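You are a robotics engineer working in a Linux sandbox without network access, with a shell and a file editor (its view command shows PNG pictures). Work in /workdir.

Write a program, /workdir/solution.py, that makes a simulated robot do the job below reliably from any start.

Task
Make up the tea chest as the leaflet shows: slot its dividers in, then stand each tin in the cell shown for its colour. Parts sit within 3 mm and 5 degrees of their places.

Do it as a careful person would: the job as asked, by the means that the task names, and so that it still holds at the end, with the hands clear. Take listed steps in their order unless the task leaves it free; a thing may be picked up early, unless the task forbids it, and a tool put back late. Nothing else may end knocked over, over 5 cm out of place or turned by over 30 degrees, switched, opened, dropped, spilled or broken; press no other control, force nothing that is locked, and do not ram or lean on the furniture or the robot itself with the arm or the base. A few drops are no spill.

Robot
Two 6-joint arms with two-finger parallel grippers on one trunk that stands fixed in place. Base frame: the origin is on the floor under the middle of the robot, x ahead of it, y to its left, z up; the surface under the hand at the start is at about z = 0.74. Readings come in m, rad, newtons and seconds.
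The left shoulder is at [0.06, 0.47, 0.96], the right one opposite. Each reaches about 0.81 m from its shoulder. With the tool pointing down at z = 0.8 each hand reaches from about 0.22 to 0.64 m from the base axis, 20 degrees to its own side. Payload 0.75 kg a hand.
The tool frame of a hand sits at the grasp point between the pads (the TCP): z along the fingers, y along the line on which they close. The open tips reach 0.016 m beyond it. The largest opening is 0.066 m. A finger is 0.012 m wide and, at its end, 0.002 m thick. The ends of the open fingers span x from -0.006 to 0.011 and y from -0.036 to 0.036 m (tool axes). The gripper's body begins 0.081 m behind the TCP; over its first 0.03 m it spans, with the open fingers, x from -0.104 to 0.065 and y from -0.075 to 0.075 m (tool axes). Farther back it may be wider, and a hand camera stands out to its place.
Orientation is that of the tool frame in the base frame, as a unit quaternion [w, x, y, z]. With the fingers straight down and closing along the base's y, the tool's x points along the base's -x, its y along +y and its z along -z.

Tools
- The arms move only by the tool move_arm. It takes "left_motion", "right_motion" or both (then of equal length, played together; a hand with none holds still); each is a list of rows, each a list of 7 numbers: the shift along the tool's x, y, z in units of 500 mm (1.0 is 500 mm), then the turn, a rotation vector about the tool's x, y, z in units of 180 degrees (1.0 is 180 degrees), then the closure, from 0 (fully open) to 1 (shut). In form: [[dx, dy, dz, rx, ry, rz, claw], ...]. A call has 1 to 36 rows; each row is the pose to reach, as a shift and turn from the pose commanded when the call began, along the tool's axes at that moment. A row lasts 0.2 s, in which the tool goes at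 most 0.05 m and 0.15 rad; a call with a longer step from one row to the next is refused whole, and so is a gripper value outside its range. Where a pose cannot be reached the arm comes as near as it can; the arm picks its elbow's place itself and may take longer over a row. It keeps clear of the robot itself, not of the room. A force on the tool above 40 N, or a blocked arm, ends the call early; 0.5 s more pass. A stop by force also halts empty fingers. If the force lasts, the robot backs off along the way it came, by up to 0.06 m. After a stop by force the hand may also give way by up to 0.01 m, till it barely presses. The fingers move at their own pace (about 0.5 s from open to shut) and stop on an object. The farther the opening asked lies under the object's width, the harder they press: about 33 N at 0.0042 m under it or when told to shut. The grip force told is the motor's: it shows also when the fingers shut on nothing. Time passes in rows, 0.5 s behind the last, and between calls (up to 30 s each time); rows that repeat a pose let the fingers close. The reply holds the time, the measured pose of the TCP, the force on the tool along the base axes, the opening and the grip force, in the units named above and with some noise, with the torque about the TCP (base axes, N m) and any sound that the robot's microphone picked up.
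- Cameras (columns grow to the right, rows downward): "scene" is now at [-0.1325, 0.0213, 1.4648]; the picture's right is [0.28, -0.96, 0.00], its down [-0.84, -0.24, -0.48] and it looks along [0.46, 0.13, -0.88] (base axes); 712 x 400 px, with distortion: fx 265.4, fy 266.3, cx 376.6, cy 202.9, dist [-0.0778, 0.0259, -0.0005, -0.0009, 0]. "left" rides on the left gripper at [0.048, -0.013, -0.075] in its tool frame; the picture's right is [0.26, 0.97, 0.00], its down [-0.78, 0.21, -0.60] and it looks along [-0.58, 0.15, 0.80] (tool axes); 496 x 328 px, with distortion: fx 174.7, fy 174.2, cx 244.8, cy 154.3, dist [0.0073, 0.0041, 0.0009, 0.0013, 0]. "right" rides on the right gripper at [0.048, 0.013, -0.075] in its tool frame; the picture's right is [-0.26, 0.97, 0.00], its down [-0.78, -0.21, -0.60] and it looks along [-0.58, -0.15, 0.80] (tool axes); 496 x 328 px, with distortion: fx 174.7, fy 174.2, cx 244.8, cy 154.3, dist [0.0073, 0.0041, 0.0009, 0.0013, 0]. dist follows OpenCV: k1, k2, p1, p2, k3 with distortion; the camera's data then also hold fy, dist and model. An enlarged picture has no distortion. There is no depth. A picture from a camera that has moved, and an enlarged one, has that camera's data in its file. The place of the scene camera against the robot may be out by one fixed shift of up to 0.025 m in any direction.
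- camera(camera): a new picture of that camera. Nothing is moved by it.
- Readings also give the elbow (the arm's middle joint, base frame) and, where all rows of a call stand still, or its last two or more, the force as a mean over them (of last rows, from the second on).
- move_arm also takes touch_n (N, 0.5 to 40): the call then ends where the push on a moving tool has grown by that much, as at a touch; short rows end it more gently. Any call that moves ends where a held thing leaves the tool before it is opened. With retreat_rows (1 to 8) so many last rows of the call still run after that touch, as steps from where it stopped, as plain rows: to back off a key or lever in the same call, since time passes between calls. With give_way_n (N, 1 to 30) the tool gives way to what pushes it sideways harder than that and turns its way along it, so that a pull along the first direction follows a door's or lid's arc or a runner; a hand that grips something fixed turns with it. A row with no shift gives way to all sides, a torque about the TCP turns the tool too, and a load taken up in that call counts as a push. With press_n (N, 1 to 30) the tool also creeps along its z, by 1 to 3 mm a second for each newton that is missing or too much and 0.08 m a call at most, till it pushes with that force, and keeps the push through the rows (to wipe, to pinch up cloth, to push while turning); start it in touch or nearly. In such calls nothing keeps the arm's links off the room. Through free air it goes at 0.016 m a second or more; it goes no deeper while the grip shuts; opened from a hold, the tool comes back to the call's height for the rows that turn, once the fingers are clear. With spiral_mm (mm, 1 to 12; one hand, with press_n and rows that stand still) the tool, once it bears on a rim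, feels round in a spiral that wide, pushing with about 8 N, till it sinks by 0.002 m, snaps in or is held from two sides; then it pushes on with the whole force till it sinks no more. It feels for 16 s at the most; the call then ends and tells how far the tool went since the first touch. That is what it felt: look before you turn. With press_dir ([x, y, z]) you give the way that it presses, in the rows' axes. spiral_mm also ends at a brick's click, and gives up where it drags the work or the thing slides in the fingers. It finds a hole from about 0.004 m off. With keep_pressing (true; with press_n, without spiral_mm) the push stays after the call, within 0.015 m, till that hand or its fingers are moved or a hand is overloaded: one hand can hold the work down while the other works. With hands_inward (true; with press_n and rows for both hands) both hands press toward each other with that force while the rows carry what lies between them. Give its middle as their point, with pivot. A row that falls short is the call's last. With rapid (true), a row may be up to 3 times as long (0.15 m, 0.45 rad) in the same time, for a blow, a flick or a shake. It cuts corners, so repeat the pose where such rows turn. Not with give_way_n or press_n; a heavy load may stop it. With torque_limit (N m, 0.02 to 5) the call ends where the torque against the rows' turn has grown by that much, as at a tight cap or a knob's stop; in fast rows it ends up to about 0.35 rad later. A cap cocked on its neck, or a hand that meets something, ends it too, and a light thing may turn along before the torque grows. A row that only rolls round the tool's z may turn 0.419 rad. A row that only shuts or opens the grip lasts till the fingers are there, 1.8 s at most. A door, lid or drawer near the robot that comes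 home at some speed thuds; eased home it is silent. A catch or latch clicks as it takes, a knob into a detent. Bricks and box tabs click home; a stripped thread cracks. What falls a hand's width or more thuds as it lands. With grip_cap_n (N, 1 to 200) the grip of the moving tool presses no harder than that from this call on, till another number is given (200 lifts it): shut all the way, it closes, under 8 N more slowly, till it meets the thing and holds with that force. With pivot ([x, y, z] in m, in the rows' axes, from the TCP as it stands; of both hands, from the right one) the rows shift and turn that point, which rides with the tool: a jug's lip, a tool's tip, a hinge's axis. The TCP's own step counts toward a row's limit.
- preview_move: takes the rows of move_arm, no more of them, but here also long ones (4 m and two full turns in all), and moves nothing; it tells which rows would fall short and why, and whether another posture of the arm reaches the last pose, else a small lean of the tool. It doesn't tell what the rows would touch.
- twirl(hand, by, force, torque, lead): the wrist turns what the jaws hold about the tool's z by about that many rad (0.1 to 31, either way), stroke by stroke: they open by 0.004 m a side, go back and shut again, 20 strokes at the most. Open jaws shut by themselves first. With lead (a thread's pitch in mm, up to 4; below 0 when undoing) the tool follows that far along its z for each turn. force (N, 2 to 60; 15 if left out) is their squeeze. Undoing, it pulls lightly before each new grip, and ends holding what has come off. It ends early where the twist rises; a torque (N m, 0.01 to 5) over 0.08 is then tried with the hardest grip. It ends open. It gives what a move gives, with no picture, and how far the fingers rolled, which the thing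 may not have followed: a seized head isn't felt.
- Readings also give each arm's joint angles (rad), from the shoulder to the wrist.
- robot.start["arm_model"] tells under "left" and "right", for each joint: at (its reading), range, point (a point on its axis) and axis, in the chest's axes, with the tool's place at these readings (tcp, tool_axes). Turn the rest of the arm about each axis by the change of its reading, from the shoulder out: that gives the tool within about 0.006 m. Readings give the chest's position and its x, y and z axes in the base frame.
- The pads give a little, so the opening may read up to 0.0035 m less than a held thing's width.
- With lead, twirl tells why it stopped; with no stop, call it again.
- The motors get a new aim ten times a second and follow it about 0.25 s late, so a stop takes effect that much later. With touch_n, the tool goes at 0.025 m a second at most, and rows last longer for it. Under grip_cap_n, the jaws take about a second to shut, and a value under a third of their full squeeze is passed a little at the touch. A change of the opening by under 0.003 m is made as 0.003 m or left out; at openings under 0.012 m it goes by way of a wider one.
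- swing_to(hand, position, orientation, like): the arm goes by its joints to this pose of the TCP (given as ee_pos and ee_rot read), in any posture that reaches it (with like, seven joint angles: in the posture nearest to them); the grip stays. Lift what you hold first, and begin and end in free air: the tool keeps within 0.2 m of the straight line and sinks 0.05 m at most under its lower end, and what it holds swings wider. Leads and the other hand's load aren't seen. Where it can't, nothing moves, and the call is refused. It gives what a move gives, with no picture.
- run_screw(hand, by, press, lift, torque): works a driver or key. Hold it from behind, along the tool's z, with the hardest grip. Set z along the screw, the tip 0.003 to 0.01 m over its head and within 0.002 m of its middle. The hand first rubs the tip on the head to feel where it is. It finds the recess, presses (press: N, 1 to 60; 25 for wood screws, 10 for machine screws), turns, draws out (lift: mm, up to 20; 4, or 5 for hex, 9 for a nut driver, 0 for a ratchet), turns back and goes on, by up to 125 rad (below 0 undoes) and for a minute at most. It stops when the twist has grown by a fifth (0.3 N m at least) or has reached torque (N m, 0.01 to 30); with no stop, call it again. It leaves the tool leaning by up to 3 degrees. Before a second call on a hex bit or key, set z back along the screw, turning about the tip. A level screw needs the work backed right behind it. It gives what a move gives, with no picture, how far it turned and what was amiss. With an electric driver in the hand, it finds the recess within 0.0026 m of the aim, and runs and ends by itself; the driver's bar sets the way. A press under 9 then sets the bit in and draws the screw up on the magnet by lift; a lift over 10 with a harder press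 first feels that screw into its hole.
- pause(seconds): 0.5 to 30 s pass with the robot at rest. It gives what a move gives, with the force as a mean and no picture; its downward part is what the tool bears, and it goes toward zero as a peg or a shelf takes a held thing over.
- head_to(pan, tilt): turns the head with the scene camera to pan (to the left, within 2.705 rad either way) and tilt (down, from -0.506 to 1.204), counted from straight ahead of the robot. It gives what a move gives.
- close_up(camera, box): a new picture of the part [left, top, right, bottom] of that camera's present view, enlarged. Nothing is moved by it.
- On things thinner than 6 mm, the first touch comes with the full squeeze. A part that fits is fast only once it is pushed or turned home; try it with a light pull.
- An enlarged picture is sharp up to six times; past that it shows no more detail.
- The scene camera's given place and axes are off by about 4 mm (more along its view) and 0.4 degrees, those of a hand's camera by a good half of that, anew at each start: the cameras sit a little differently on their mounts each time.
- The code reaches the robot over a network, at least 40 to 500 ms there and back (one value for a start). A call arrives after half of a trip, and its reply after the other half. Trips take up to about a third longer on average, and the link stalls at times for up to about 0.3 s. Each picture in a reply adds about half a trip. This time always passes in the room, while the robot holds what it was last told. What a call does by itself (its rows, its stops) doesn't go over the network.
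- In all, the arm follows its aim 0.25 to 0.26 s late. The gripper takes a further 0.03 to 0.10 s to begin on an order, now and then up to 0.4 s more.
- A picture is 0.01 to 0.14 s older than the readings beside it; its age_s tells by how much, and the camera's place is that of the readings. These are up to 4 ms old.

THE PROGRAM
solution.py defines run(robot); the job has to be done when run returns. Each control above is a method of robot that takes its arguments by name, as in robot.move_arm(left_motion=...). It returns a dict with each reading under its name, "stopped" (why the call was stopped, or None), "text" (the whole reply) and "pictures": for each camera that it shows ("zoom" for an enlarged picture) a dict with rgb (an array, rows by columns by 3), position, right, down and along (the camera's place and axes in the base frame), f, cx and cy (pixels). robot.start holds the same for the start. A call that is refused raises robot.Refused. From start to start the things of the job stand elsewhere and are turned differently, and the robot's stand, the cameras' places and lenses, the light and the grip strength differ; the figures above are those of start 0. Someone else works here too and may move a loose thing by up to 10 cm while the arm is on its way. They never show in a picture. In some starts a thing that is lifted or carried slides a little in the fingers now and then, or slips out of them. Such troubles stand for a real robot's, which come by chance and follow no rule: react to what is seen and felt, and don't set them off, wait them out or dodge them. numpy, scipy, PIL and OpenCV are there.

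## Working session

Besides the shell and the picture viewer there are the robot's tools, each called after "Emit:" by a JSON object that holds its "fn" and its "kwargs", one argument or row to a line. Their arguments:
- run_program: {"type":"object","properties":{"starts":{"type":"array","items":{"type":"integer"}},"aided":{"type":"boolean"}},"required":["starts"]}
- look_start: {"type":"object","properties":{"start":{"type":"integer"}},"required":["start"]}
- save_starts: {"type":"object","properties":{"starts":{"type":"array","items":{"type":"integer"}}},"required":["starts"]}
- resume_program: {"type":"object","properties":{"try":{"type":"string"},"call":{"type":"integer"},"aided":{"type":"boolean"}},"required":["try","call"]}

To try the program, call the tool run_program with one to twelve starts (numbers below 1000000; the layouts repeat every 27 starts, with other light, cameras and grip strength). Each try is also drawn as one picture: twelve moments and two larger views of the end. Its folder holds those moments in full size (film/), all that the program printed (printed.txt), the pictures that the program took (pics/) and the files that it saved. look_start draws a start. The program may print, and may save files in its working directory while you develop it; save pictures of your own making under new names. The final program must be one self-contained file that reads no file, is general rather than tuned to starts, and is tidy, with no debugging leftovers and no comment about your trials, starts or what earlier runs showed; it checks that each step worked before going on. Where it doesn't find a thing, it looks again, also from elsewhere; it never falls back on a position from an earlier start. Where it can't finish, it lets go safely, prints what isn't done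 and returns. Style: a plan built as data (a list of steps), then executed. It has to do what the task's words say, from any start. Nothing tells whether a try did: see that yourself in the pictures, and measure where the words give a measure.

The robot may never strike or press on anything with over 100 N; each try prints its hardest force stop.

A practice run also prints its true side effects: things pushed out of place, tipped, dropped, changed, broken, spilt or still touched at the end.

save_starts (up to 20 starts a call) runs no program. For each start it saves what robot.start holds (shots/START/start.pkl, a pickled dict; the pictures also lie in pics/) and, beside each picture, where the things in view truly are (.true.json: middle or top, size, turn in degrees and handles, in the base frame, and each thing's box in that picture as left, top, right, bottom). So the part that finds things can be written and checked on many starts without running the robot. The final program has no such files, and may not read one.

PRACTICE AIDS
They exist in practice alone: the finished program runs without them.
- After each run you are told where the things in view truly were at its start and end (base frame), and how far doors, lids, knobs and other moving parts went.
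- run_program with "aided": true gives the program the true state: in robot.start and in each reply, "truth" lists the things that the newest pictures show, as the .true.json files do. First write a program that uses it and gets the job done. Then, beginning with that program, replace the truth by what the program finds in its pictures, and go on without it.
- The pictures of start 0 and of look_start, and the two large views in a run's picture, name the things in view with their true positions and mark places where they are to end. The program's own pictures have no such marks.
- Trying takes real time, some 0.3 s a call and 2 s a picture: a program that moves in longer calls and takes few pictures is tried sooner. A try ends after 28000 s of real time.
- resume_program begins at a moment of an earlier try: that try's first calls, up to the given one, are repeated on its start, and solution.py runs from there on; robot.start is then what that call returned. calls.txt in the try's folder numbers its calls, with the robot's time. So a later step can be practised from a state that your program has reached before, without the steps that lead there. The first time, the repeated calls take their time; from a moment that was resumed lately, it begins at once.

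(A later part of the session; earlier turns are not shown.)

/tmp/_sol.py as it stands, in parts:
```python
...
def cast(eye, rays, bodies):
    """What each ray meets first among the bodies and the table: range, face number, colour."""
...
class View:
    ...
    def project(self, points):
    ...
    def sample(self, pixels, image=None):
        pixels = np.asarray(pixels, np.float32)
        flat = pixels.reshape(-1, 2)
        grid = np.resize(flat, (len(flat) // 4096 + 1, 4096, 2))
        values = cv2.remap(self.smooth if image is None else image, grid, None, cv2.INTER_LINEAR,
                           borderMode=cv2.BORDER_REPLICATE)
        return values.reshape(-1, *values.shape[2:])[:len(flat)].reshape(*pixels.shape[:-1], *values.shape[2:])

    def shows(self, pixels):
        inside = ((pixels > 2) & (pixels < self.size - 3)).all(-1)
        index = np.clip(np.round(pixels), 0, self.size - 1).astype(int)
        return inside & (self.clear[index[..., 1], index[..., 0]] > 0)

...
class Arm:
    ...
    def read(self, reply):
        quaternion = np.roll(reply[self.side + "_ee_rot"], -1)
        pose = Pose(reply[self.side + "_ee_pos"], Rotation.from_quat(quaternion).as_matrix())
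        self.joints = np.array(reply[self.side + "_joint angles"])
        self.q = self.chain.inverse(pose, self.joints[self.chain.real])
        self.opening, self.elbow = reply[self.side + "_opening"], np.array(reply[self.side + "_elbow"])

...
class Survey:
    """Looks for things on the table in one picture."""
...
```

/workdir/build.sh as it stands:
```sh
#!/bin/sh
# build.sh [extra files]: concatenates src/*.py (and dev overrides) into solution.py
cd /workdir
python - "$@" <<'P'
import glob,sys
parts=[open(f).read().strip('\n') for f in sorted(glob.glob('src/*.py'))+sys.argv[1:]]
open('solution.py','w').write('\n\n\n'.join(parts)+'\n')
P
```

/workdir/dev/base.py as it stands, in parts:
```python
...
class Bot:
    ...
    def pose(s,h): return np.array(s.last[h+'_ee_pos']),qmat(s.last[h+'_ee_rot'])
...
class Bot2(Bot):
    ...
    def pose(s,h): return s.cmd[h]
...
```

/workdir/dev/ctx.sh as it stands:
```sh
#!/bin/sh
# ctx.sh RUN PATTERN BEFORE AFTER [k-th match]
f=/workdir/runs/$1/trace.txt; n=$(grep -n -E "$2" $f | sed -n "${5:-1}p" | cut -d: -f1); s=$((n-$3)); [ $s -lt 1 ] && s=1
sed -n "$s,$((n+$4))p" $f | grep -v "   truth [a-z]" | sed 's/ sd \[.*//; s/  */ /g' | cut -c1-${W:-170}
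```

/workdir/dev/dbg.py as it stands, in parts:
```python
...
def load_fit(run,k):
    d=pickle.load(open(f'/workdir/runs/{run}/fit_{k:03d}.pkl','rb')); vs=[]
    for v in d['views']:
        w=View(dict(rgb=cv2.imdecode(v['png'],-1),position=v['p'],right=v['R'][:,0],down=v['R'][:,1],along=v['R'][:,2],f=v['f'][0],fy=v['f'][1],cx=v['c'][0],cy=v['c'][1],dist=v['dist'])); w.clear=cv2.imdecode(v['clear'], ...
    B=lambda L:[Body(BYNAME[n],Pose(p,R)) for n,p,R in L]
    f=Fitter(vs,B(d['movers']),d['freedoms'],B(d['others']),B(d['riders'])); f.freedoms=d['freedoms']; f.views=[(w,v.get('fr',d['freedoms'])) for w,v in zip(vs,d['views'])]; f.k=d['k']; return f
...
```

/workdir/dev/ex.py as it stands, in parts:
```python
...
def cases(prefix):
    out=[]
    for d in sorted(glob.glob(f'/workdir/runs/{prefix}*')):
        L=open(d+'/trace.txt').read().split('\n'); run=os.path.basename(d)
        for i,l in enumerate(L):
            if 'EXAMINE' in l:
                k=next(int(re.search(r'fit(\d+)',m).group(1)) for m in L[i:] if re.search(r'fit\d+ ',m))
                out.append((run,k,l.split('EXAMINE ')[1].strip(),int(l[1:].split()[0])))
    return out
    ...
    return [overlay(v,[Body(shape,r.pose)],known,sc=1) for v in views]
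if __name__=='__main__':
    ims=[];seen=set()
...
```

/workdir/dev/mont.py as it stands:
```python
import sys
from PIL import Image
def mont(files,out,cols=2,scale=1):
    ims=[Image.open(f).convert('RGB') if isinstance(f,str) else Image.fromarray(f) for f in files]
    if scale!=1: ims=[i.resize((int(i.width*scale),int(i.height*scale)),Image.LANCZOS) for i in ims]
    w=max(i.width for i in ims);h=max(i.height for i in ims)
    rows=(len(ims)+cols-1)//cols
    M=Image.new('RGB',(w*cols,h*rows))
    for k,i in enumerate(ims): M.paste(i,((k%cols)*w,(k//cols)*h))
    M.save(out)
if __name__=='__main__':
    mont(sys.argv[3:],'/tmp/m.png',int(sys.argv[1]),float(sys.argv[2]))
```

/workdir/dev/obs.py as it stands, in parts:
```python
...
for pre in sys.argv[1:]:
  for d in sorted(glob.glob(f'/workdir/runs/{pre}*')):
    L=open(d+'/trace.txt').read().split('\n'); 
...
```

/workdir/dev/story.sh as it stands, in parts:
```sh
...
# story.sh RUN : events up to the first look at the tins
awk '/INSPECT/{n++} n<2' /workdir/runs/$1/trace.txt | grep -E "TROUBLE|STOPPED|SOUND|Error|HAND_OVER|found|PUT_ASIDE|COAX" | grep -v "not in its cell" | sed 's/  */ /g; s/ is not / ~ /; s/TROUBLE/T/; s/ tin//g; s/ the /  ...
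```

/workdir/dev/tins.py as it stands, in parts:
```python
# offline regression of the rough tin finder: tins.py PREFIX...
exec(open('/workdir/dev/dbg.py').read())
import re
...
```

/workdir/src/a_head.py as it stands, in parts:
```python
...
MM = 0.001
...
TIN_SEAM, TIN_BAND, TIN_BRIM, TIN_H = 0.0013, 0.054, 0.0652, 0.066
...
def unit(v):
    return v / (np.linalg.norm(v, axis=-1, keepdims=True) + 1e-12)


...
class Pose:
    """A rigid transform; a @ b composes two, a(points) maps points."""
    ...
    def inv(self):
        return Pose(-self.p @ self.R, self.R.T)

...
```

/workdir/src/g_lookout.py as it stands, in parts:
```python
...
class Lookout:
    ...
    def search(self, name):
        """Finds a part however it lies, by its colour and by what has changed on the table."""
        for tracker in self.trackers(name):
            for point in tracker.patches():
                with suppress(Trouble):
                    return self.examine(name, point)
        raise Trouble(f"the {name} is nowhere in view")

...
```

View /tmp/m.png

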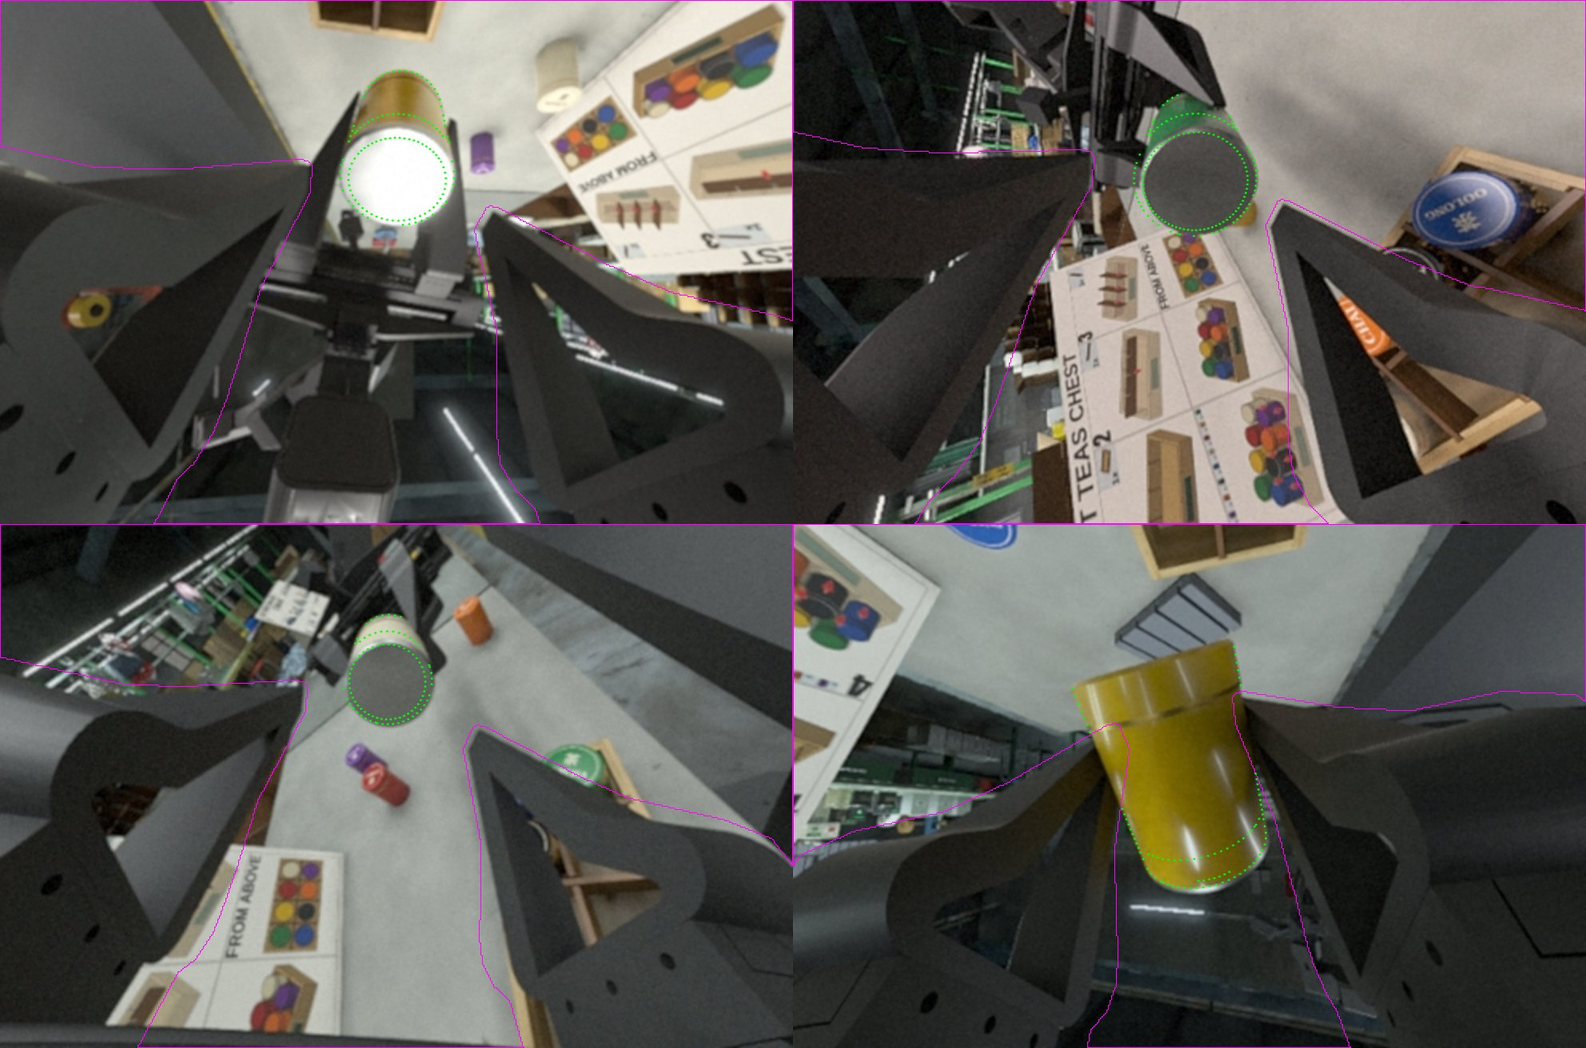

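```bash
cd /workdir && sed -n 110,256p src/c_vision.py; sed -n '/^class Tin/,/^def box_points/p' src/b_shapes.py | head -80
```

```text
        outline = shape.edges(pose.inv()(eye))
        parts.append(outline._replace(points=pose(outline.points), directions=outline.directions @ pose.R.T))
    points, directions, serial, ink, bulge = (np.concatenate(column) for column in zip(*parts))
    pixels = view.project(points)
    tangent = view.project(points + MM * directions) - pixels
    stride = np.ceil(spacing / np.maximum(np.linalg.norm(tangent, axis=1), 0.2)).astype(int)
    keep = view.shows(pixels) & (serial % stride == 0) & ((points - eye) @ view.pose.R[:, 2] > 0.02)
    points, directions, pixels, tangent, ink, bulge = (v[keep] for v in (points, directions, pixels, tangent, ink, bulge))
    printed = ink.any(1)
    if not len(points):
        return points, pixels, pixels, ink, printed
    rays, reach = unit(points - eye), np.linalg.norm(points - eye, axis=1)
    across = unit(np.cross(rays, directions))
    normal = unit(np.c_[-tangent[:, 1], tangent[:, 0]])
    gain = ((view.project(points + 0.1 * MM * across) - pixels) * normal).sum(1) / (0.1 * MM)
    probes = points + np.array([-2.6, -0.4, 0.4, 2.6])[:, None, None] * across / gain[:, None]
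    depth, face, colour = (v.reshape(4, len(points), *v.shape[1:])
                           for v in cast(eye, unit(probes - eye).reshape(-1, 3), list(movers) + list(others)))
    keep = np.where(printed, face[1] == face[2], (face[1] != face[2]) & (face[0] == face[1]) & (face[2] == face[3]))
    keep &= np.abs(np.minimum(depth[1], depth[2]) - reach) < 1.5 * MM + 4 / np.abs(gain) + bulge
    expected = np.where(printed[:, None], ink, colour[2]) - colour[1]
    return points[keep], pixels[keep], normal[keep], expected[keep], printed[keep]


def edge_profiles(view, pixels, normal, expected, printed, steps):
    """How much the picture looks like the expected edge or line at each step along the normals, from 0 to 1."""
    tangent = np.c_[normal[:, 1], -normal[:, 0]]
    line = pixels[:, None] + steps[:, None] * normal[:, None]
    colour = sum(view.sample(line + k * tangent[:, None]) for k in (-1.2, 0, 1.2)) / 3
    slope = np.gradient(colour, steps, axis=1)
    size = np.linalg.norm(slope, axis=2)
    trust = np.minimum(np.linalg.norm(expected, axis=1) * 1.5, 0.6)[:, None]
    signed = np.einsum("nsc,nc->ns", slope, unit(expected))
    tint = np.abs(slope @ unit(np.array([1.0, 0.0, -1.0])))
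    raw = np.maximum(trust * signed + (1 - trust) * size, 0) + 0.5 * tint
    shown, apart = np.einsum("nsc,nc->ns", colour, unit(expected)), int(round(2 / (steps[1] - steps[0])))
    ridge = shown - np.maximum(np.roll(shown, apart, 1), np.roll(shown, -apart, 1))
    ridge[:, :apart] = ridge[:, -apart:] = 0
    raw = np.where(printed[:, None], 0.7 * np.maximum(ridge, 0), raw)
    peak = np.zeros_like(raw, bool)
    peak[:, 1:-1] = (raw[:, 1:-1] > raw[:, :-2]) & (raw[:, 1:-1] >= raw[:, 2:])
    before, after = np.roll(raw, 1, 1), np.roll(raw, -1, 1)
    place = steps + (steps[1] - steps[0]) * np.clip(
        0.5 * (before - after) / np.minimum(before + after - 2 * raw, -1e-6), -0.5, 0.5)
    contrast = raw / (colour.mean(2) + 40)
    strength = contrast ** 2 / (contrast ** 2 + 0.055 ** 2)
    return np.where(peak & view.shows(line), strength, 0), place


class Fit(namedtuple("Fit", "move score count amounts spread")):
    """A fit's move, the share and number of edge points that show, and its freedoms' amounts and covariance."""

    def narrow(self, freedoms):
        """What doubt is left of these freedoms, which were the fit's first ones."""
        return np.linalg.cholesky(self.spread[:len(freedoms), :len(freedoms)]).T @ freedoms


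def likeliest(fits):
    most = max(fit.count for fit in fits) + 1
    return np.argmax([fit.score * (fit.count / most) ** 0.5 - 0.002 * fit.amounts @ fit.amounts for fit in fits])


class Fitter:
    """Finds the rigid move, within given freedoms, that lays bodies' edges onto pictures.

    Sways, one set of rows for each view, tell what more each freedom seems to move the bodies in that view.
    """

    def __init__(self, views, movers, freedoms, others=(), riders=(), sways=None):
        self.movers, self.others, self.riders = movers, list(others), list(riders)
        self.about = movers[0].pose.p
        self.freedoms = self.centred(freedoms)
        self.views = [(view, self.centred(freedoms + sway)) for view, sway in zip(views, sways or [0] * len(views))]

    def centred(self, freedoms):
        return np.c_[freedoms[:, :3] + np.cross(freedoms[:, 3:], self.about), freedoms[:, 3:]]

    def move(self, twist):
        R = turn(twist[3:])
        return Pose(self.about + twist[:3] - R @ self.about, R)

    def measure(self, amounts, steps, spacing, views):
        """Edge profiles round the moved bodies, and how the freedoms shift the edges along them."""
        parts = [(np.zeros((0, len(amounts))), np.zeros((0, len(steps))), np.zeros((0, len(steps))))]
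        for view, freedoms in views:
            move = self.move(amounts @ freedoms)
            movers, riders = (moved(group, move) for group in (self.movers, self.riders))
            points, pixels, normal, *expected = visible_edges(view, movers, riders + self.others, spacing)
            if len(points):
                drift = freedoms[:, None, :3] + np.cross(freedoms[:, None, 3:], points - move(self.about))
                slope = ((view.project(points + 1e-3 * drift) - pixels) * normal).sum(2).T * 1e3
                parts.append((slope, *edge_profiles(view, pixels, normal, *expected, steps)))
        return [np.vstack(column) for column in zip(*parts)]

    def search(self, seeds, keep):
        """The most promising rough alignments, from many random beginnings."""
        count = len(self.freedoms)
        start, steps = np.zeros(count), np.arange(-40.0, 41.0)
        slope, strength, _ = self.measure(start, steps, 5.0, self.views[:1])
        if len(slope) < 12:
            return [start]
        rows = np.arange(len(slope))
        amounts = np.random.default_rng(0).standard_normal((seeds, count))
        amounts[0] = 0
        products = (slope[:, :, None] * slope[:, None]).reshape(len(slope), -1)
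        for blur in (4.0, 2.2, 1.2):
            mass = gaussian_filter1d(strength ** 2, blur, axis=1, mode="constant") * blur * 2.5
            pull = gaussian_filter1d(strength ** 2 * steps, blur, axis=1, mode="constant") * blur * 2.5 / (mass + 1e-9)
            for _ in range(6):
                index = np.clip(np.round(amounts @ slope.T + 40), 0, 80).astype(int)
                weight = mass[rows, index] / (mass[rows, index] + 0.3)
                normal = (weight @ products).reshape(seeds, count, count) + np.eye(count) * 4 * blur ** 2
                amounts = np.linalg.solve(normal, ((weight * pull[rows, index]) @ slope)[..., None])[..., 0]
        shifts = amounts @ slope.T
        score = np.minimum(mass, 1)[rows, np.clip(np.round(shifts + 40), 0, 80).astype(int)].mean(1)
        chosen = []
        for k in np.argsort(0.002 * (amounts ** 2).sum(1) - score):
            if all(np.sqrt(((shifts[k] - shifts[j]) ** 2).mean()) > 1.5 for j in chosen):
                chosen.append(k)
            if len(chosen) == keep:
                break
        return amounts[chosen]

    def refine(self, amounts, widths, views):
        count, steps = len(amounts), np.arange(-9.0, 9.1, 0.5)
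        for stage in widths:
            slope, strength, place = self.measure(amounts, steps, 3.0, views)
            if len(slope) < 8:
                return Fit(self.move(amounts @ self.freedoms), 0.0, len(slope), amounts, np.eye(count))
            rows, change = np.arange(len(slope)), np.zeros(count)
            for width in stage:
                for _ in range(3):
                    miss = place - (slope @ change)[:, None]
                    liking = strength / (1 + (miss / width) ** 2) ** 2
                    best = liking.argmax(1)
                    weight = liking[rows, best] * strength[rows, best]
                    normal = slope.T @ (slope * weight[:, None]) + np.eye(count)
                    change = np.linalg.solve(normal, slope.T @ (weight * place[rows, best]) - amounts)
            amounts = amounts + change
        score = (strength * np.exp(-0.5 * (miss / 0.9) ** 2)).max(1).mean()
        return Fit(self.move(amounts @ self.freedoms), score, len(slope), amounts, np.linalg.inv(normal))

    def run(self, seeds=150, keep=3):
        """Search in the first view, then refine in all of them."""
        starts = self.search(seeds, keep) if seeds else [np.zeros(len(self.freedoms))]
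        tries = [self.refine(start, [(3, 2), (1.5, 1.2)], self.views[:1]) for start in starts]
        return self.refine(tries[likeliest(tries)].amounts, [(3, 2), (1.5, 1.0)], self.views)
class Tin:
    """A cylinder with a bare base, a ring printed on its lid and a gold band round it."""

    centre = Z * TIN_H / 2
    radius = np.hypot(TIN_R, TIN_H / 2)
    hull = np.vstack([ring(TIN_R, 0, 24), ring(TIN_R, TIN_H, 24)])
    skin = np.array([[out * TIN_R + Z * z, out] for out in ring(1, 0, 12) for z in np.linspace(0.007, 0.06, 5)]
                    + [[point, Z] for point in ring(0.015, TIN_H, 10)])
    attitudes = [R @ turn(Y * np.pi / 2) for R in pointings(10 * DEG, -np.pi / 2, np.pi / 2)]

    def __init__(self, shade):
        self.shade, self.colour = shade, np.array(TIN_COLOURS[shade])
        self.ink = DARK_INK if self.colour[1] > 1 else LIGHT_INK

    def edges(self, eye):
        circle, plain = ring(1, 0, 144), (0, 0, 0)
        facing = circle @ eye - TIN_R
        curves = [(circle[facing < 0] if eye[2] > TIN_H else circle, TIN_R, TIN_BRIM, plain),
                  (circle, TIN_R, TIN_SEAM, plain), (circle, LID_RING, TIN_H, self.ink),
                  (circle[facing > 0.4 * facing.max()], TIN_R, TIN_BAND, GOLD)]
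        rows = [np.c_[arc * radius + Z * height, np.cross(Z, arc), np.tile([*ink, 0.002], (len(arc), 1))]
                for arc, radius, height, ink in curves]
        spread = np.arccos(min(1.0, TIN_R / (np.hypot(eye[0], eye[1]) + 1e-9)))
        for side in np.arctan2(eye[1], eye[0]) + np.array([-spread, spread]):
            rows.append([(TIN_R * np.cos(side), TIN_R * np.sin(side), k * MM, *Z, *plain, 0.012) for k in range(3, 64)])
        rows = np.vstack(rows)
        return Outline(rows[:, :3], rows[:, 3:6], np.arange(len(rows)), rows[:, 6:9], rows[:, 9])

    def hit(self, eye, rays):
        a = (rays[:, :2] ** 2).sum(1) + 1e-12
        b = rays[:, :2] @ eye[:2]
        root = b * b - a * (eye[:2] @ eye[:2] - TIN_R ** 2)
        half = np.sqrt(np.maximum(root, 0))
        caps = (np.array([TIN_SEAM, TIN_BRIM]) - eye[2]) / np.where(np.abs(rays[:, 2:]) < 1e-9, 1e-9, rays[:, 2:])
        side, cap = (-b - half) / a, caps.min(1)
        entry = np.maximum(side, cap)
        met = (root > 0) & (entry > 0) & (entry < np.minimum((half - b) / a, caps.max(1)))
        end = (cap > side).astype(int)
        colours = np.array([0.75 * self.colour, self.colour if eye[2] > TIN_SEAM else SILVER])
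        return np.where(met, entry, np.inf), end, colours[end]

    def distance(self, points):
        return beyond(np.c_[np.hypot(points[:, 0], points[:, 1]) - TIN_R, np.abs(points[:, 2] - TIN_H / 2) - TIN_H / 2])


def chest_shape():
    a, b = CHEST_L / 2, CHEST_W / 2
    shell = WALL - GROOVE_DEPTH
    boxes = [(-a, a, -b, b, 0, FLOOR, np.multiply(BAMBOO, 0.88))]
    for s in (-1, 1):
        boxes.append((-a, a, s * b, s * (b - shell), FLOOR, RIM, BAMBOO))
        boxes.append((s * a, s * (a - shell), -b, b, FLOOR, RIM, BAMBOO))
        for x0, x1 in between(a - WALL, (-PITCH, 0, PITCH), GROOVE_W):
            boxes.append((x0, x1, s * (b - shell), s * (b - WALL), FLOOR, RIM, BAMBOO))
        for y0, y1 in between(b - shell, (0,), GROOVE_W):
            boxes.append((s * (a - shell), s * (a - WALL), y0, y1, FLOOR, RIM, BAMBOO))
    return Blocks(boxes)


def stand_shape():
    boxes = [(-0.045, 0.045, -0.07, 0.07, 0, STAND_FLOOR, SLATE)]
    boxes += [(-0.045, 0.045, y0, y1, STAND_FLOOR, STAND_H, SLATE)
              for y0, y1 in between(0.07, STAND_SLOTS, 0.005)]
    return Blocks(boxes, "black")


LOWER, UPPER = (0, BOARD_H / 2), (BOARD_H / 2, BOARD_H)
CHEST, STAND = chest_shape(), stand_shape()
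LONG = Divider(LONG_L, (-PITCH, 0, PITCH), UPPER, LOWER)
SHORT = Divider(SHORT_L, (0,), LOWER, UPPER)
TINS = {name: Tin(name) for name in TIN_COLOURS}

Body = namedtuple("Body", "shape pose")


def moved(bodies, move):
    return [Body(shape, move @ pose) for shape, pose in bodies]


# The cells as the leaflet's view from above lists them, and the dividers in their stand.
```

```bash
cd /workdir && cat dev/dbg.py | head -50 && cat > dev/ends.py <<'E'
import sys,re,glob,pickle
sys.path.insert(0,'/workdir'); sys.path.insert(0,'/workdir/dev')
import numpy as np
E
./build.sh && echo ok
```

```text
import sys,glob,pickle,json,os
import numpy as np, cv2
sys.path.insert(0,'/workdir/dev')
from mont import mont
np.set_printoptions(precision=2,suppress=True,linewidth=200)
_src=''.join(open(f).read() for f in sorted(glob.glob('/workdir/src/*.py')))
open('/tmp/_sol.py','w').write(_src)
exec(compile(_src,'/tmp/_sol.py','exec'))
def qpose(r,h):
    q=r[h+'_ee_rot']; return Pose(r[h+'_ee_pos'],Rotation.from_quat([q[1],q[2],q[3],q[0]]).as_matrix())
def overlay(v,movers,others=(),sc=2,im=None,col=(0,255,0),gamma=1):
    if im is None:
        im=(255*(cv2.resize(v.rgb,None,fx=sc,fy=sc,interpolation=cv2.INTER_CUBIC)/255)**gamma).astype(np.uint8)
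        cs,_=cv2.findContours(cv2.resize(v.clear,None,fx=sc,fy=sc,interpolation=cv2.INTER_NEAREST),cv2.RETR_LIST,cv2.CHAIN_APPROX_NONE)
        cv2.drawContours(im,cs,-1,(255,0,255),1)
    if len(movers):
        for u in visible_edges(v,movers,others,3.0)[1]:
            cv2.circle(im,(int(((u[0]+.5)*sc-.5)*8),int(((u[1]+.5)*sc-.5)*8)),6,col,-1,cv2.LINE_AA,3)
    return im

def truth_bodies(truth):
    out={}
    k=0
    for t in truth:
        n=t['name'];c=t['centre'];y=t['yaw']*DEG
        if 'chest' in n: out['chest']=Body(CHEST,on_table(*c[:2],y))
        elif 'stand' in n: out['stand']=Body(STAND,on_table(*c[:2],y))
        elif 'long' in n: out['long']=Body(LONG,on_table(*c[:2],y,c[2]-.76))
        elif 'short' in n: out[f'short{k}']=Body(SHORT,on_table(*c[:2],y,c[2]-.76));k+=1
        elif 'tin' in n and n.split()[0] in TINS: out[n.split()[0]]=Body(TINS[n.split()[0]],on_table(*c[:2]))
    return out

BYNAME=dict(TINS, chest=CHEST, stand=STAND, long=LONG, short=SHORT, plate=PLATE.shape, leaflet=LEAFLET)
def load_fit(run,k):
    d=pickle.load(open(f'/workdir/runs/{run}/fit_{k:03d}.pkl','rb')); vs=[]
    for v in d['views']:
        w=View(dict(rgb=cv2.imdecode(v['png'],-1),position=v['p'],right=v['R'][:,0],down=v['R'][:,1],along=v['R'][:,2],f=v['f'][0],fy=v['f'][1],cx=v['c'][0],cy=v['c'][1],dist=v['dist'])); w.clear=cv2.imdecode(v['clear'],-1); vs.append(w)
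    B=lambda L:[Body(BYNAME[n],Pose(p,R)) for n,p,R in L]
    f=Fitter(vs,B(d['movers']),d['freedoms'],B(d['others']),B(d['riders'])); f.freedoms=d['freedoms']; f.views=[(w,v.get('fr',d['freedoms'])) for w,v in zip(vs,d['views'])]; f.k=d['k']; return f
def load_pic(p):
    j=json.load(open(p+'.json')); j['rgb']=cv2.imread(p+'.png')[...,::-1].copy(); return View(j)
ok
```

```bash
cd /workdir && cat > dev/ends.py <<'E'
import re
exec(open('/workdir/dev/dbg.py').read())
def cases(prefixes):
    for pre in prefixes:
      for d in sorted(glob.glob(f'/workdir/runs/{pre}*')):
        L=open(d+'/trace.txt').read().split('\n')
        for i,l in enumerate(L):
            if '] found' in l and ' v4 ' in L[i-1] and not re.search('short|long',L[i-1]):
                k=int(re.search(r'fit(\d+)',L[i-1]).group(1)); name=L[i-1].split()[3]
                num=lambda s:np.array(list(map(float,s.split())))
                c=num(re.search(r'found \[(.*?)\]',l).group(1))*MM; ax=unit(num(re.search(r'axis \[(.*?)\]',l).group(1)))
                yield os.path.basename(d),k,name,c,ax
if __name__=='__main__':
  rows=[]
  for n,(run,k,name,c,ax) in enumerate(cases(['031'])):
    f=load_fit(run,k); shape=f.movers[0].shape
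    x=unit(np.cross(ax,[.3,.2,.9])); R=np.c_[x,np.cross(ax,x),ax]; pose=Pose(c-R@shape.centre,R)
    tiles=[];out=[]
    for v,_ in f.views:
        eye=v.pose.p; end=int(pose.inv()(eye)[2]>TIN_H/2)
        g=np.linspace(-.024,.024,64); pts=pose(np.stack(np.meshgrid(g,g,[end*TIN_H]),-1)[:,:,0])
        px=v.project(pts); im=v.sample(px,v.rgb.astype(np.float32)); 
        ray=unit(pts.reshape(-1,3)-eye); free=(cast(eye,ray,f.others)[0]>np.linalg.norm(pts.reshape(-1,3)-eye,axis=1)-.002).reshape(64,64)&v.shows(px)
        im=(255*(im/255)**.7).astype(np.uint8); im[~free]//=3
        cv2.putText(im,'L' if end else 'b',(0,10),0,.4,(0,255,0),1); tiles.append(im)
    t=np.hstack(tiles+[np.zeros((64,30,3),np.uint8)]); cv2.putText(t,str(n),(258,30),0,.5,(255,255,255),1); rows.append(t)
  mont(rows,'/tmp/m.png',5,1.15); print(len(rows))
E
python dev/ends.py
```

```text
68
```

View /tmp/m.png

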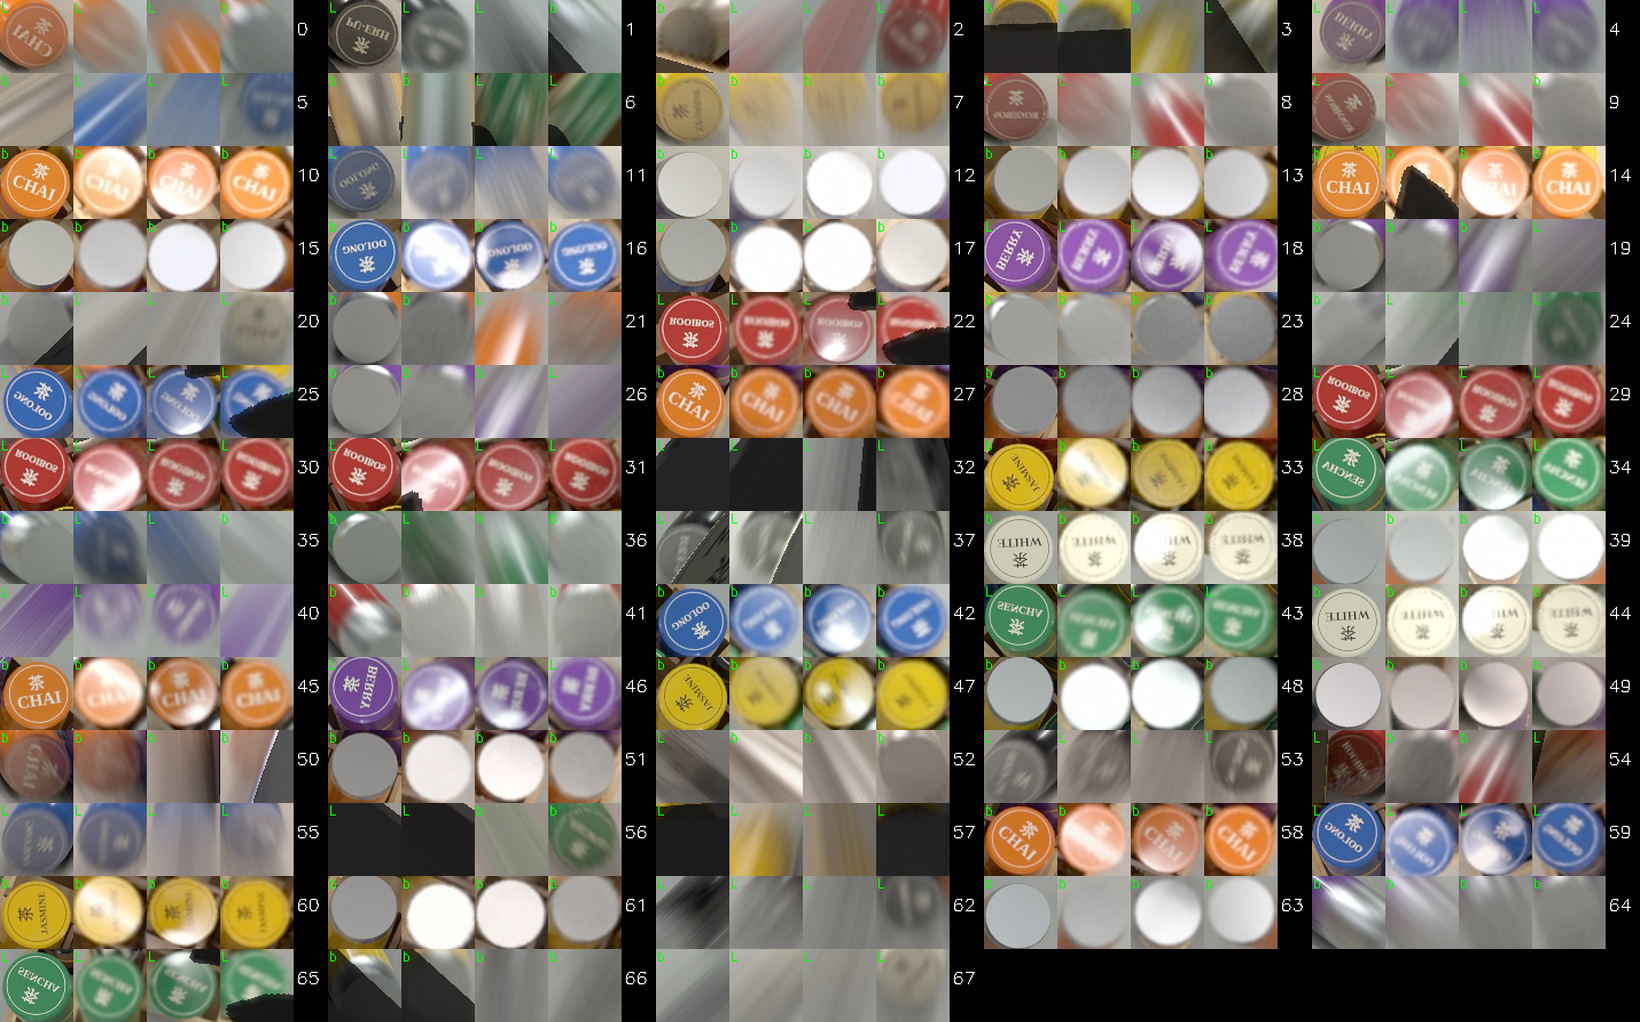

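```bash
cd /workdir && cat > dev/ends2.py <<'E'
exec(open('/workdir/dev/ends.py').read().split("if __name__")[0])
g=np.linspace(-.011,.011,15); G=np.stack(np.meshgrid(g,g,[0]),-1)[:,:,0]
for n,(run,k,name,c,ax) in enumerate(cases(['031'])):
    f=load_fit(run,k); shape=f.movers[0].shape
    x=unit(np.cross(ax,[.3,.2,.9])); R=np.c_[x,np.cross(ax,x),ax]; pose=Pose(c-R@shape.centre,R); out=[]
    for v,_ in f.views:
        eye=v.pose.p; end=int(pose.inv()(eye)[2]>TIN_H/2); pts=pose(G+Z*end*TIN_H); px=v.project(pts)
        P=pts.reshape(-1,3); ray=unit(P-eye); d=np.linalg.norm(P-eye,axis=1)
        free=((cast(eye,ray,f.others)[0]>d-.002)&v.shows(px).ravel()).mean()
        fac=(ray@ax).mean()*(-1 if end else 1); res=v.f[0]/d.mean()*fac*MM
        if free<.9 or res<.15: continue
        t=v.sample(px,Survey(v).tones.astype(np.float32)); b=t[...,2]
        tex=np.abs(b-gaussian_filter(b,1.5,mode='nearest'))[2:-2,2:-2].mean(); ch=np.linalg.norm(np.median(t[...,:2],axis=(0,1)))
        out.append('%s%.1f/%d/%d'%('L' if end else 'b',res,tex*1e3,ch*100))
    print(n,name[:3],' '.join(out),end=' | ' if n%2==0 else '\n')
E
python dev/ends2.py
```

```text
0 ora L0.8/108/55 b0.2/5/2 | 1 bla L0.9/191/6 L0.2/42/4
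2 red b0.3/13/5 L0.3/55/44 | 3 yel 
4 pur L0.7/87/23 L0.2/15/19 L0.2/23/15 | 5 blu L0.2/34/27
6 gre  | 7 yel b0.5/37/44 b0.2/21/56
8 red L0.7/100/46 b0.2/2/2 | 9 red L0.7/110/44 b0.2/2/2
10 ora b1.6/154/114 b0.6/29/15 b0.8/33/8 b0.7/66/50 | 11 blu L0.7/91/28 L0.2/14/18 L0.2/16/20
12 pur b1.6/2/4 b0.5/1/5 b0.8/0/7 b0.6/0/9 | 13 yel b1.5/3/4 b0.6/1/5 b0.7/1/6 b0.5/1/5
14 ora b1.6/153/108 b1.0/30/5 b0.8/68/48 | 15 ora b1.6/3/5 b0.6/1/5 b0.8/0/10 b0.6/1/5
16 blu b1.5/180/92 b0.6/13/11 b0.9/132/46 b0.7/109/65 | 17 blu b1.5/3/5 b0.6/0/9 b0.9/0/10 b0.6/1/4
18 pur L1.6/252/107 L0.6/135/67 L0.9/129/22 L0.6/102/61 | 19 pur b1.1/2/5 b0.2/3/1
20 cre b0.4/2/1 L0.3/15/12 | 21 ora b0.9/3/3 b0.2/6/2
22 red L1.6/328/134 L0.8/198/81 L1.0/77/30 | 23 yel b0.8/2/3 b0.4/2/4 b0.7/5/3 b0.8/5/5
24 gre b0.2/4/1 L0.3/30/28 | 25 blu L1.4/196/95 L0.8/130/60 L1.0/83/31
26 pur b1.1/2/2 b0.3/3/2 | 27 ora b1.3/163/104 b0.7/77/64 b0.7/79/61 b0.5/51/61
28 ora b1.3/2/4 b0.6/5/3 b0.7/4/6 b0.6/2/5 | 29 red L1.3/293/130 L0.6/42/30 L0.7/172/71 L0.7/205/83
30 red L1.3/287/128 L0.6/43/29 L0.7/170/70 L0.7/212/82 | 31 red L1.3/297/123 L0.5/33/15 L0.7/156/63 L0.7/234/86
32 bla  | 33 yel b1.4/105/199 b0.6/22/18 b0.8/46/93 b0.7/46/206
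34 gre L1.5/99/103 L0.6/35/21 L0.8/42/18 L0.7/62/67 | 35 blu b0.4/7/1 L0.2/33/26
36 gre b1.1/3/1 b0.2/4/1 | 37 bla L0.2/38/3 L0.2/42/3
38 cre b2.2/124/10 b0.6/42/8 b0.9/29/2 b0.6/45/9 | 39 ora b2.0/2/5 b0.5/1/5 b0.8/1/6 b0.6/0/6
40 pur L0.2/16/22 L0.4/68/32 | 41 red b0.3/53/4 b0.2/1/1
42 blu b2.1/217/100 b0.6/70/38 b0.9/37/16 b0.7/103/56 | 43 gre L2.2/137/97 L0.6/39/49 L0.9/53/17 L0.6/58/51
44 cre b2.2/131/9 b0.6/38/8 b0.9/32/3 b0.6/44/9 | 45 ora b2.0/178/121 b0.6/30/29 b0.9/83/51 b0.7/65/66
46 pur L1.9/301/114 L0.6/28/14 L0.9/139/36 L0.6/116/58 | 47 yel b2.2/137/179 b0.6/29/94 b0.9/49/53 b0.6/39/195
48 yel b2.2/2/27 b0.6/1/6 b0.8/2/6 b0.6/2/4 | 49 pur b2.0/1/7 b0.5/1/6 b0.8/7/5 b0.6/1/9
50 ora b0.6/68/31 b0.2/18/30 | 51 ora b1.6/3/5 b0.6/2/5 b0.8/2/5 b0.6/4/4
52 cre b0.3/2/1 | 53 bla L0.3/41/1 L0.2/62/3
54 red L0.7/187/59 b0.2/7/3 | 55 blu L0.6/54/17 L0.2/40/23
56 gre b0.3/51/41 | 57 yel 
58 ora b1.6/166/104 b0.6/26/13 b0.9/61/32 b0.7/81/67 | 59 blu L1.8/200/99 L0.6/63/35 L0.9/82/18 L0.6/114/61
60 yel b1.7/102/207 b0.6/19/20 b0.9/41/96 b0.7/43/203 | 61 yel b1.7/3/6 b0.6/1/6 b0.9/3/4 b0.6/3/4
62 bla L0.2/49/2 | 63 ora b2.0/4/5 b0.6/1/4 b0.9/3/6 b0.6/1/6
64 pur b0.3/2/1 | 65 gre L2.2/135/99 L0.8/61/55 L1.1/66/27
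66 yel  | 67 cre L0.3/14/11
```

```bash
cd /workdir && W=170 dev/ctx.sh 031_start11 "did not get round" 42 0 | grep -vE "scan|mine chest|errs"; echo; W=170 dev/ctx.sh 031_start11 "yellow tin does not show" 24 0 | grep -vE "scan|mine chest|errs"
```

```text
[674 1216s] fit447 chest v1 sc 0.73 n 618 d [ 0.31 -0.11 0.81] [ 0.02 -0.03 0.08]
[674 1216s] fit448 black v2 sc 0.67 n 117 d [-0.62 0.3 0.24] [ 0.42 -0.12 0.09]
[674 1216s] hold: pad in part [ 4.02 0.05 48.26] lat -0.05 roll,yaw [-0.43 -0.06] lean -19.37
[674 1216s] CENTRE right 
[675 1219s] r n2 cont err [ 0.92 -0.73 -0.78] [-0.04 0.09 -0.32] dq [-1.9 2.3 -2.1 0.3 1.9 3.4] z 71.7 op 44.5
[676 1220s] r n3 cont err [-0.75 -0.42 1.63] [ 0.14 0.12 -0.08] dq [-0.1 -6. 5.7 3.2 -0.7 0.1] z 68.6 op 44.5
[677 1222s] r n3 cont err [-0.99 -0.1 1.1 ] [-0.33 -0.22 0.32] dq [ 3.1 -2.4 1.1 -5.8 4.3 -1.4] z 73.5 op 44.5
[678 1223s] r n4 cont err [ 0.04 -0.31 1.21] [-0.04 -0.14 -0.12] dq [ 0.7 -2.8 1.7 -3.7 1.4 4.1] z 68.2 op 44.5
[678 1223s] centred [ 0.4 -0.35 0.71]
[678 1223s] LET_GO right
[680 1227s] r n6 cont err [ 2.29 -0.9 1.06] [-0.02 -0.2 -0.22] dq [-3. -0.2 -2.5 -3.8 1.7 1.7] z 94.3 op 54.4
[681 1228s] r n3 free err [ 0.3 1.45 -0.32] [-0.03 0.12 0.19] dq [ -0. 6.7 -12. 3.6 5.8 -6. ] z 124.0 op 54.4
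[681 1228s] CONFIRM right black tin
[683 1230s] fit449 chest v1 sc 0.77 n 599 d [ 1. -1.53 -0.18] [ 0.15 0.05 -0.05]
[683 1230s] fit450 black v1 sc 0.68 n 117 d [0.48 0.5 0.08] [-0. 0. -0.]
[683 1230s] PUT_IN orange tin
[683 1230s] SURVEY
[684 1237s] r n31 free err [-2.86 1.19 -1.38] [-0.29 -0.15 -0.16] dq [ 3.5 -13.7 14. -3.7 -4.7 5.9] z 338.6 op 65.9
[685 1237s] fit451 chest v1 sc 0.90 n 276 d [-2.21 2.67 -0.01] [ 0.01 -0. 1.01]
[686 1237s] fit452 chest v1 sc 0.78 n 1304 d [ 0.74 -0.04 -0.17] [-0.05 0.14 0.12]
[687 1237s] LOCATE orange tin
[688 1237s] fit453 orange v1 sc 0.88 n 129 d [ 0.01 -0.7 0.3 ] [-0.01 0. 0. ]
[688 1237s] TAKE orange tin right cost 3.5 lean 20 grip [ 3.87 0. 49. ] back [0. 0. 1.]
[689 1246s] r n23 free err [-1.21 -3.65 -0.81] [-0.24 0.04 -0.01] dq [ -1.3 -10.4 21.3 -1.5 -6.9 -1. ] z 122.7 op 65.9
[690 1246s] fit454 orange v1 sc 0.67 n 82 d [-0.36 1.37 0.07] [-0.01 0.01 0. ]
[692 1249s] r n5 free err [-1.13 0.17 -2.38] [ 0.01 0.31 -0.1 ] dq [ 0.6 3.3 1.6 4.7 -2.1 0.5] z 95.1 op 54.1
[693 1249s] fit455 orange v1 sc 0.68 n 96 d [-0.26 -0.11 0.19] [-0.02 0.03 0. ]
[693 1249s] CLOSE_ON orange tin right cost 3.5 lean 20 grip [ 3.87 0. 49. ] back [0. 0. 1.]
[694 1251s] r n5 free err [-3.03 3.56 3.57] [ 0.42 -0.64 0.64] dq [ 8.9 -7.8 5. -5.5 -9.5 -0.3] z 78.3 op 53.8
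[695 1253s] r n4 free err [-2.98 6.57 6.39] [ 0.67 -0.62 0.66] dq [11. -5.4 -8.9 -3.1 -1.4 0.8] z 75.1 op 53.4
[695 1253s] TROUBLE the fingers did not get round the orange tin

[342 574s] fit206 yellow v3 sc 0.53 n 281 d [0.05 0.16 0.32] [ 0.15 -1.49 0.04]
[342 574s] hold: pad in part [ 2.24 -0.03 49.16] lat 0.03 roll,yaw [-0.15 -0.02] lean -24.37
[342 574s] TRUE [0.437, 0.007, 0.839] 116.0 177 mine [440.45 5.83 839.49] rel [-0.47 -0.86 -0.65]
[343 578s] l n4 free err [ 0.14 -0.8 0.46] [-0.05 -0.3 0.02] dq [ 2. -0.6 0.3 -4.9 -4.5 3.8] z 120.8 op 44.8
[344 579s] l n3 free err [-1.62 0.18 -2.47] [ 0.38 0.52 -0.14] dq [ 0.9 5.3 -3.9 2.4 9.8 -1.1] z 110.9 op 44.8
[345 580s] l n5 cont err [-0.19 0.28 0.7 ] [ 0.12 0.15 -0.02] dq [-0.4 -0.5 -2.5 0.1 6.4 0.3] z 103.1 op 44.8
[345 580s] PRESS_HOME left 
[346 582s] l n3 cont err [ 0.65 -0.98 2.32] [-0.07 -0.05 -0.33] dq [-0.7 0.1 -8.3 2.6 7.7 -6.9] z 96.5 op 44.8
[347 583s] l n4 cont err [ 0.25 -0.1 0.86] [-0.11 0.04 0.05] dq [-0.7 -1.1 -0.6 2.3 0.8 -0.8] z 88.1 op 44.8
[348 585s] l n3 cont err [-0.24 0.8 -0.96] [ 0.17 -0.03 -0.2 ] dq [-0.4 0.1 2.6 -0.9 -0.5 -3.8] z 78.3 op 44.8
[349 586s] l n2 cont err [ 0.36 -0.2 0.86] [ 0.05 -0.22 -0.18] dq [ 0.5 -1. -1. -3.3 0.2 -1.3] z 74.2 op 44.8
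[349 586s] OBSERVE left 
[351 586s] fit207 chest v1 sc 0.76 n 802 d [-0.03 0.1 -0.42] [ 0.03 0.05 -0.08]
[352 586s] fit208 chest v1 sc 0.78 n 887 d [-0.83 0.23 1.25] [ 0.1 0.26 -0.21]
[352 586s] fit209 chest v1 sc 0.68 n 636 d [ 0.36 0.73 -0.83] [-0.03 0.1 0.05]
[352 586s] fit210 yellow v3 sc 0.30 n 173 d [ 1.25 0.05 -0.24] [ 0. -1.56 -0. ]
[352 586s] fit211 yellow v3 sc 0.17 n 177 d [ 1.49 0.02 -0.73] [-0. -1.35 -0. ]
[352 586s] fit212 yellow v3 sc 0.30 n 172 d [1.36 0.06 6.62] [-0. -1.61 -0. ]
[352 586s] fit213 yellow v3 sc 0.30 n 171 d [-7.07 0.05 0.59] [0. 8.11 0. ]
[352 586s] fit214 yellow v3 sc 0.15 n 180 d [-6.62 0.02 -1.64] [0.01 7.65 0. ]
[352 586s] fit215 yellow v3 sc 0.30 n 173 d [-5.75 0.05 7.33] [-0. 8.01 0. ]
[352 586s] fit216 yellow v3 sc 0.18 n 167 d [0.51 0.15 2.46] [-0.01 3.4 -0. ]
[352 586s] fit217 yellow v3 sc 0.14 n 168 d [1.37 0.13 4.13] [ 0.01 -1.72 0. ]
[352 586s] fit218 yellow v3 sc 0.30 n 174 d [8.57 0.07 7.07] [ -0.01 -11.2 -0.01]
[352 586s] TROUBLE the yellow tin does not show in the fingers
```

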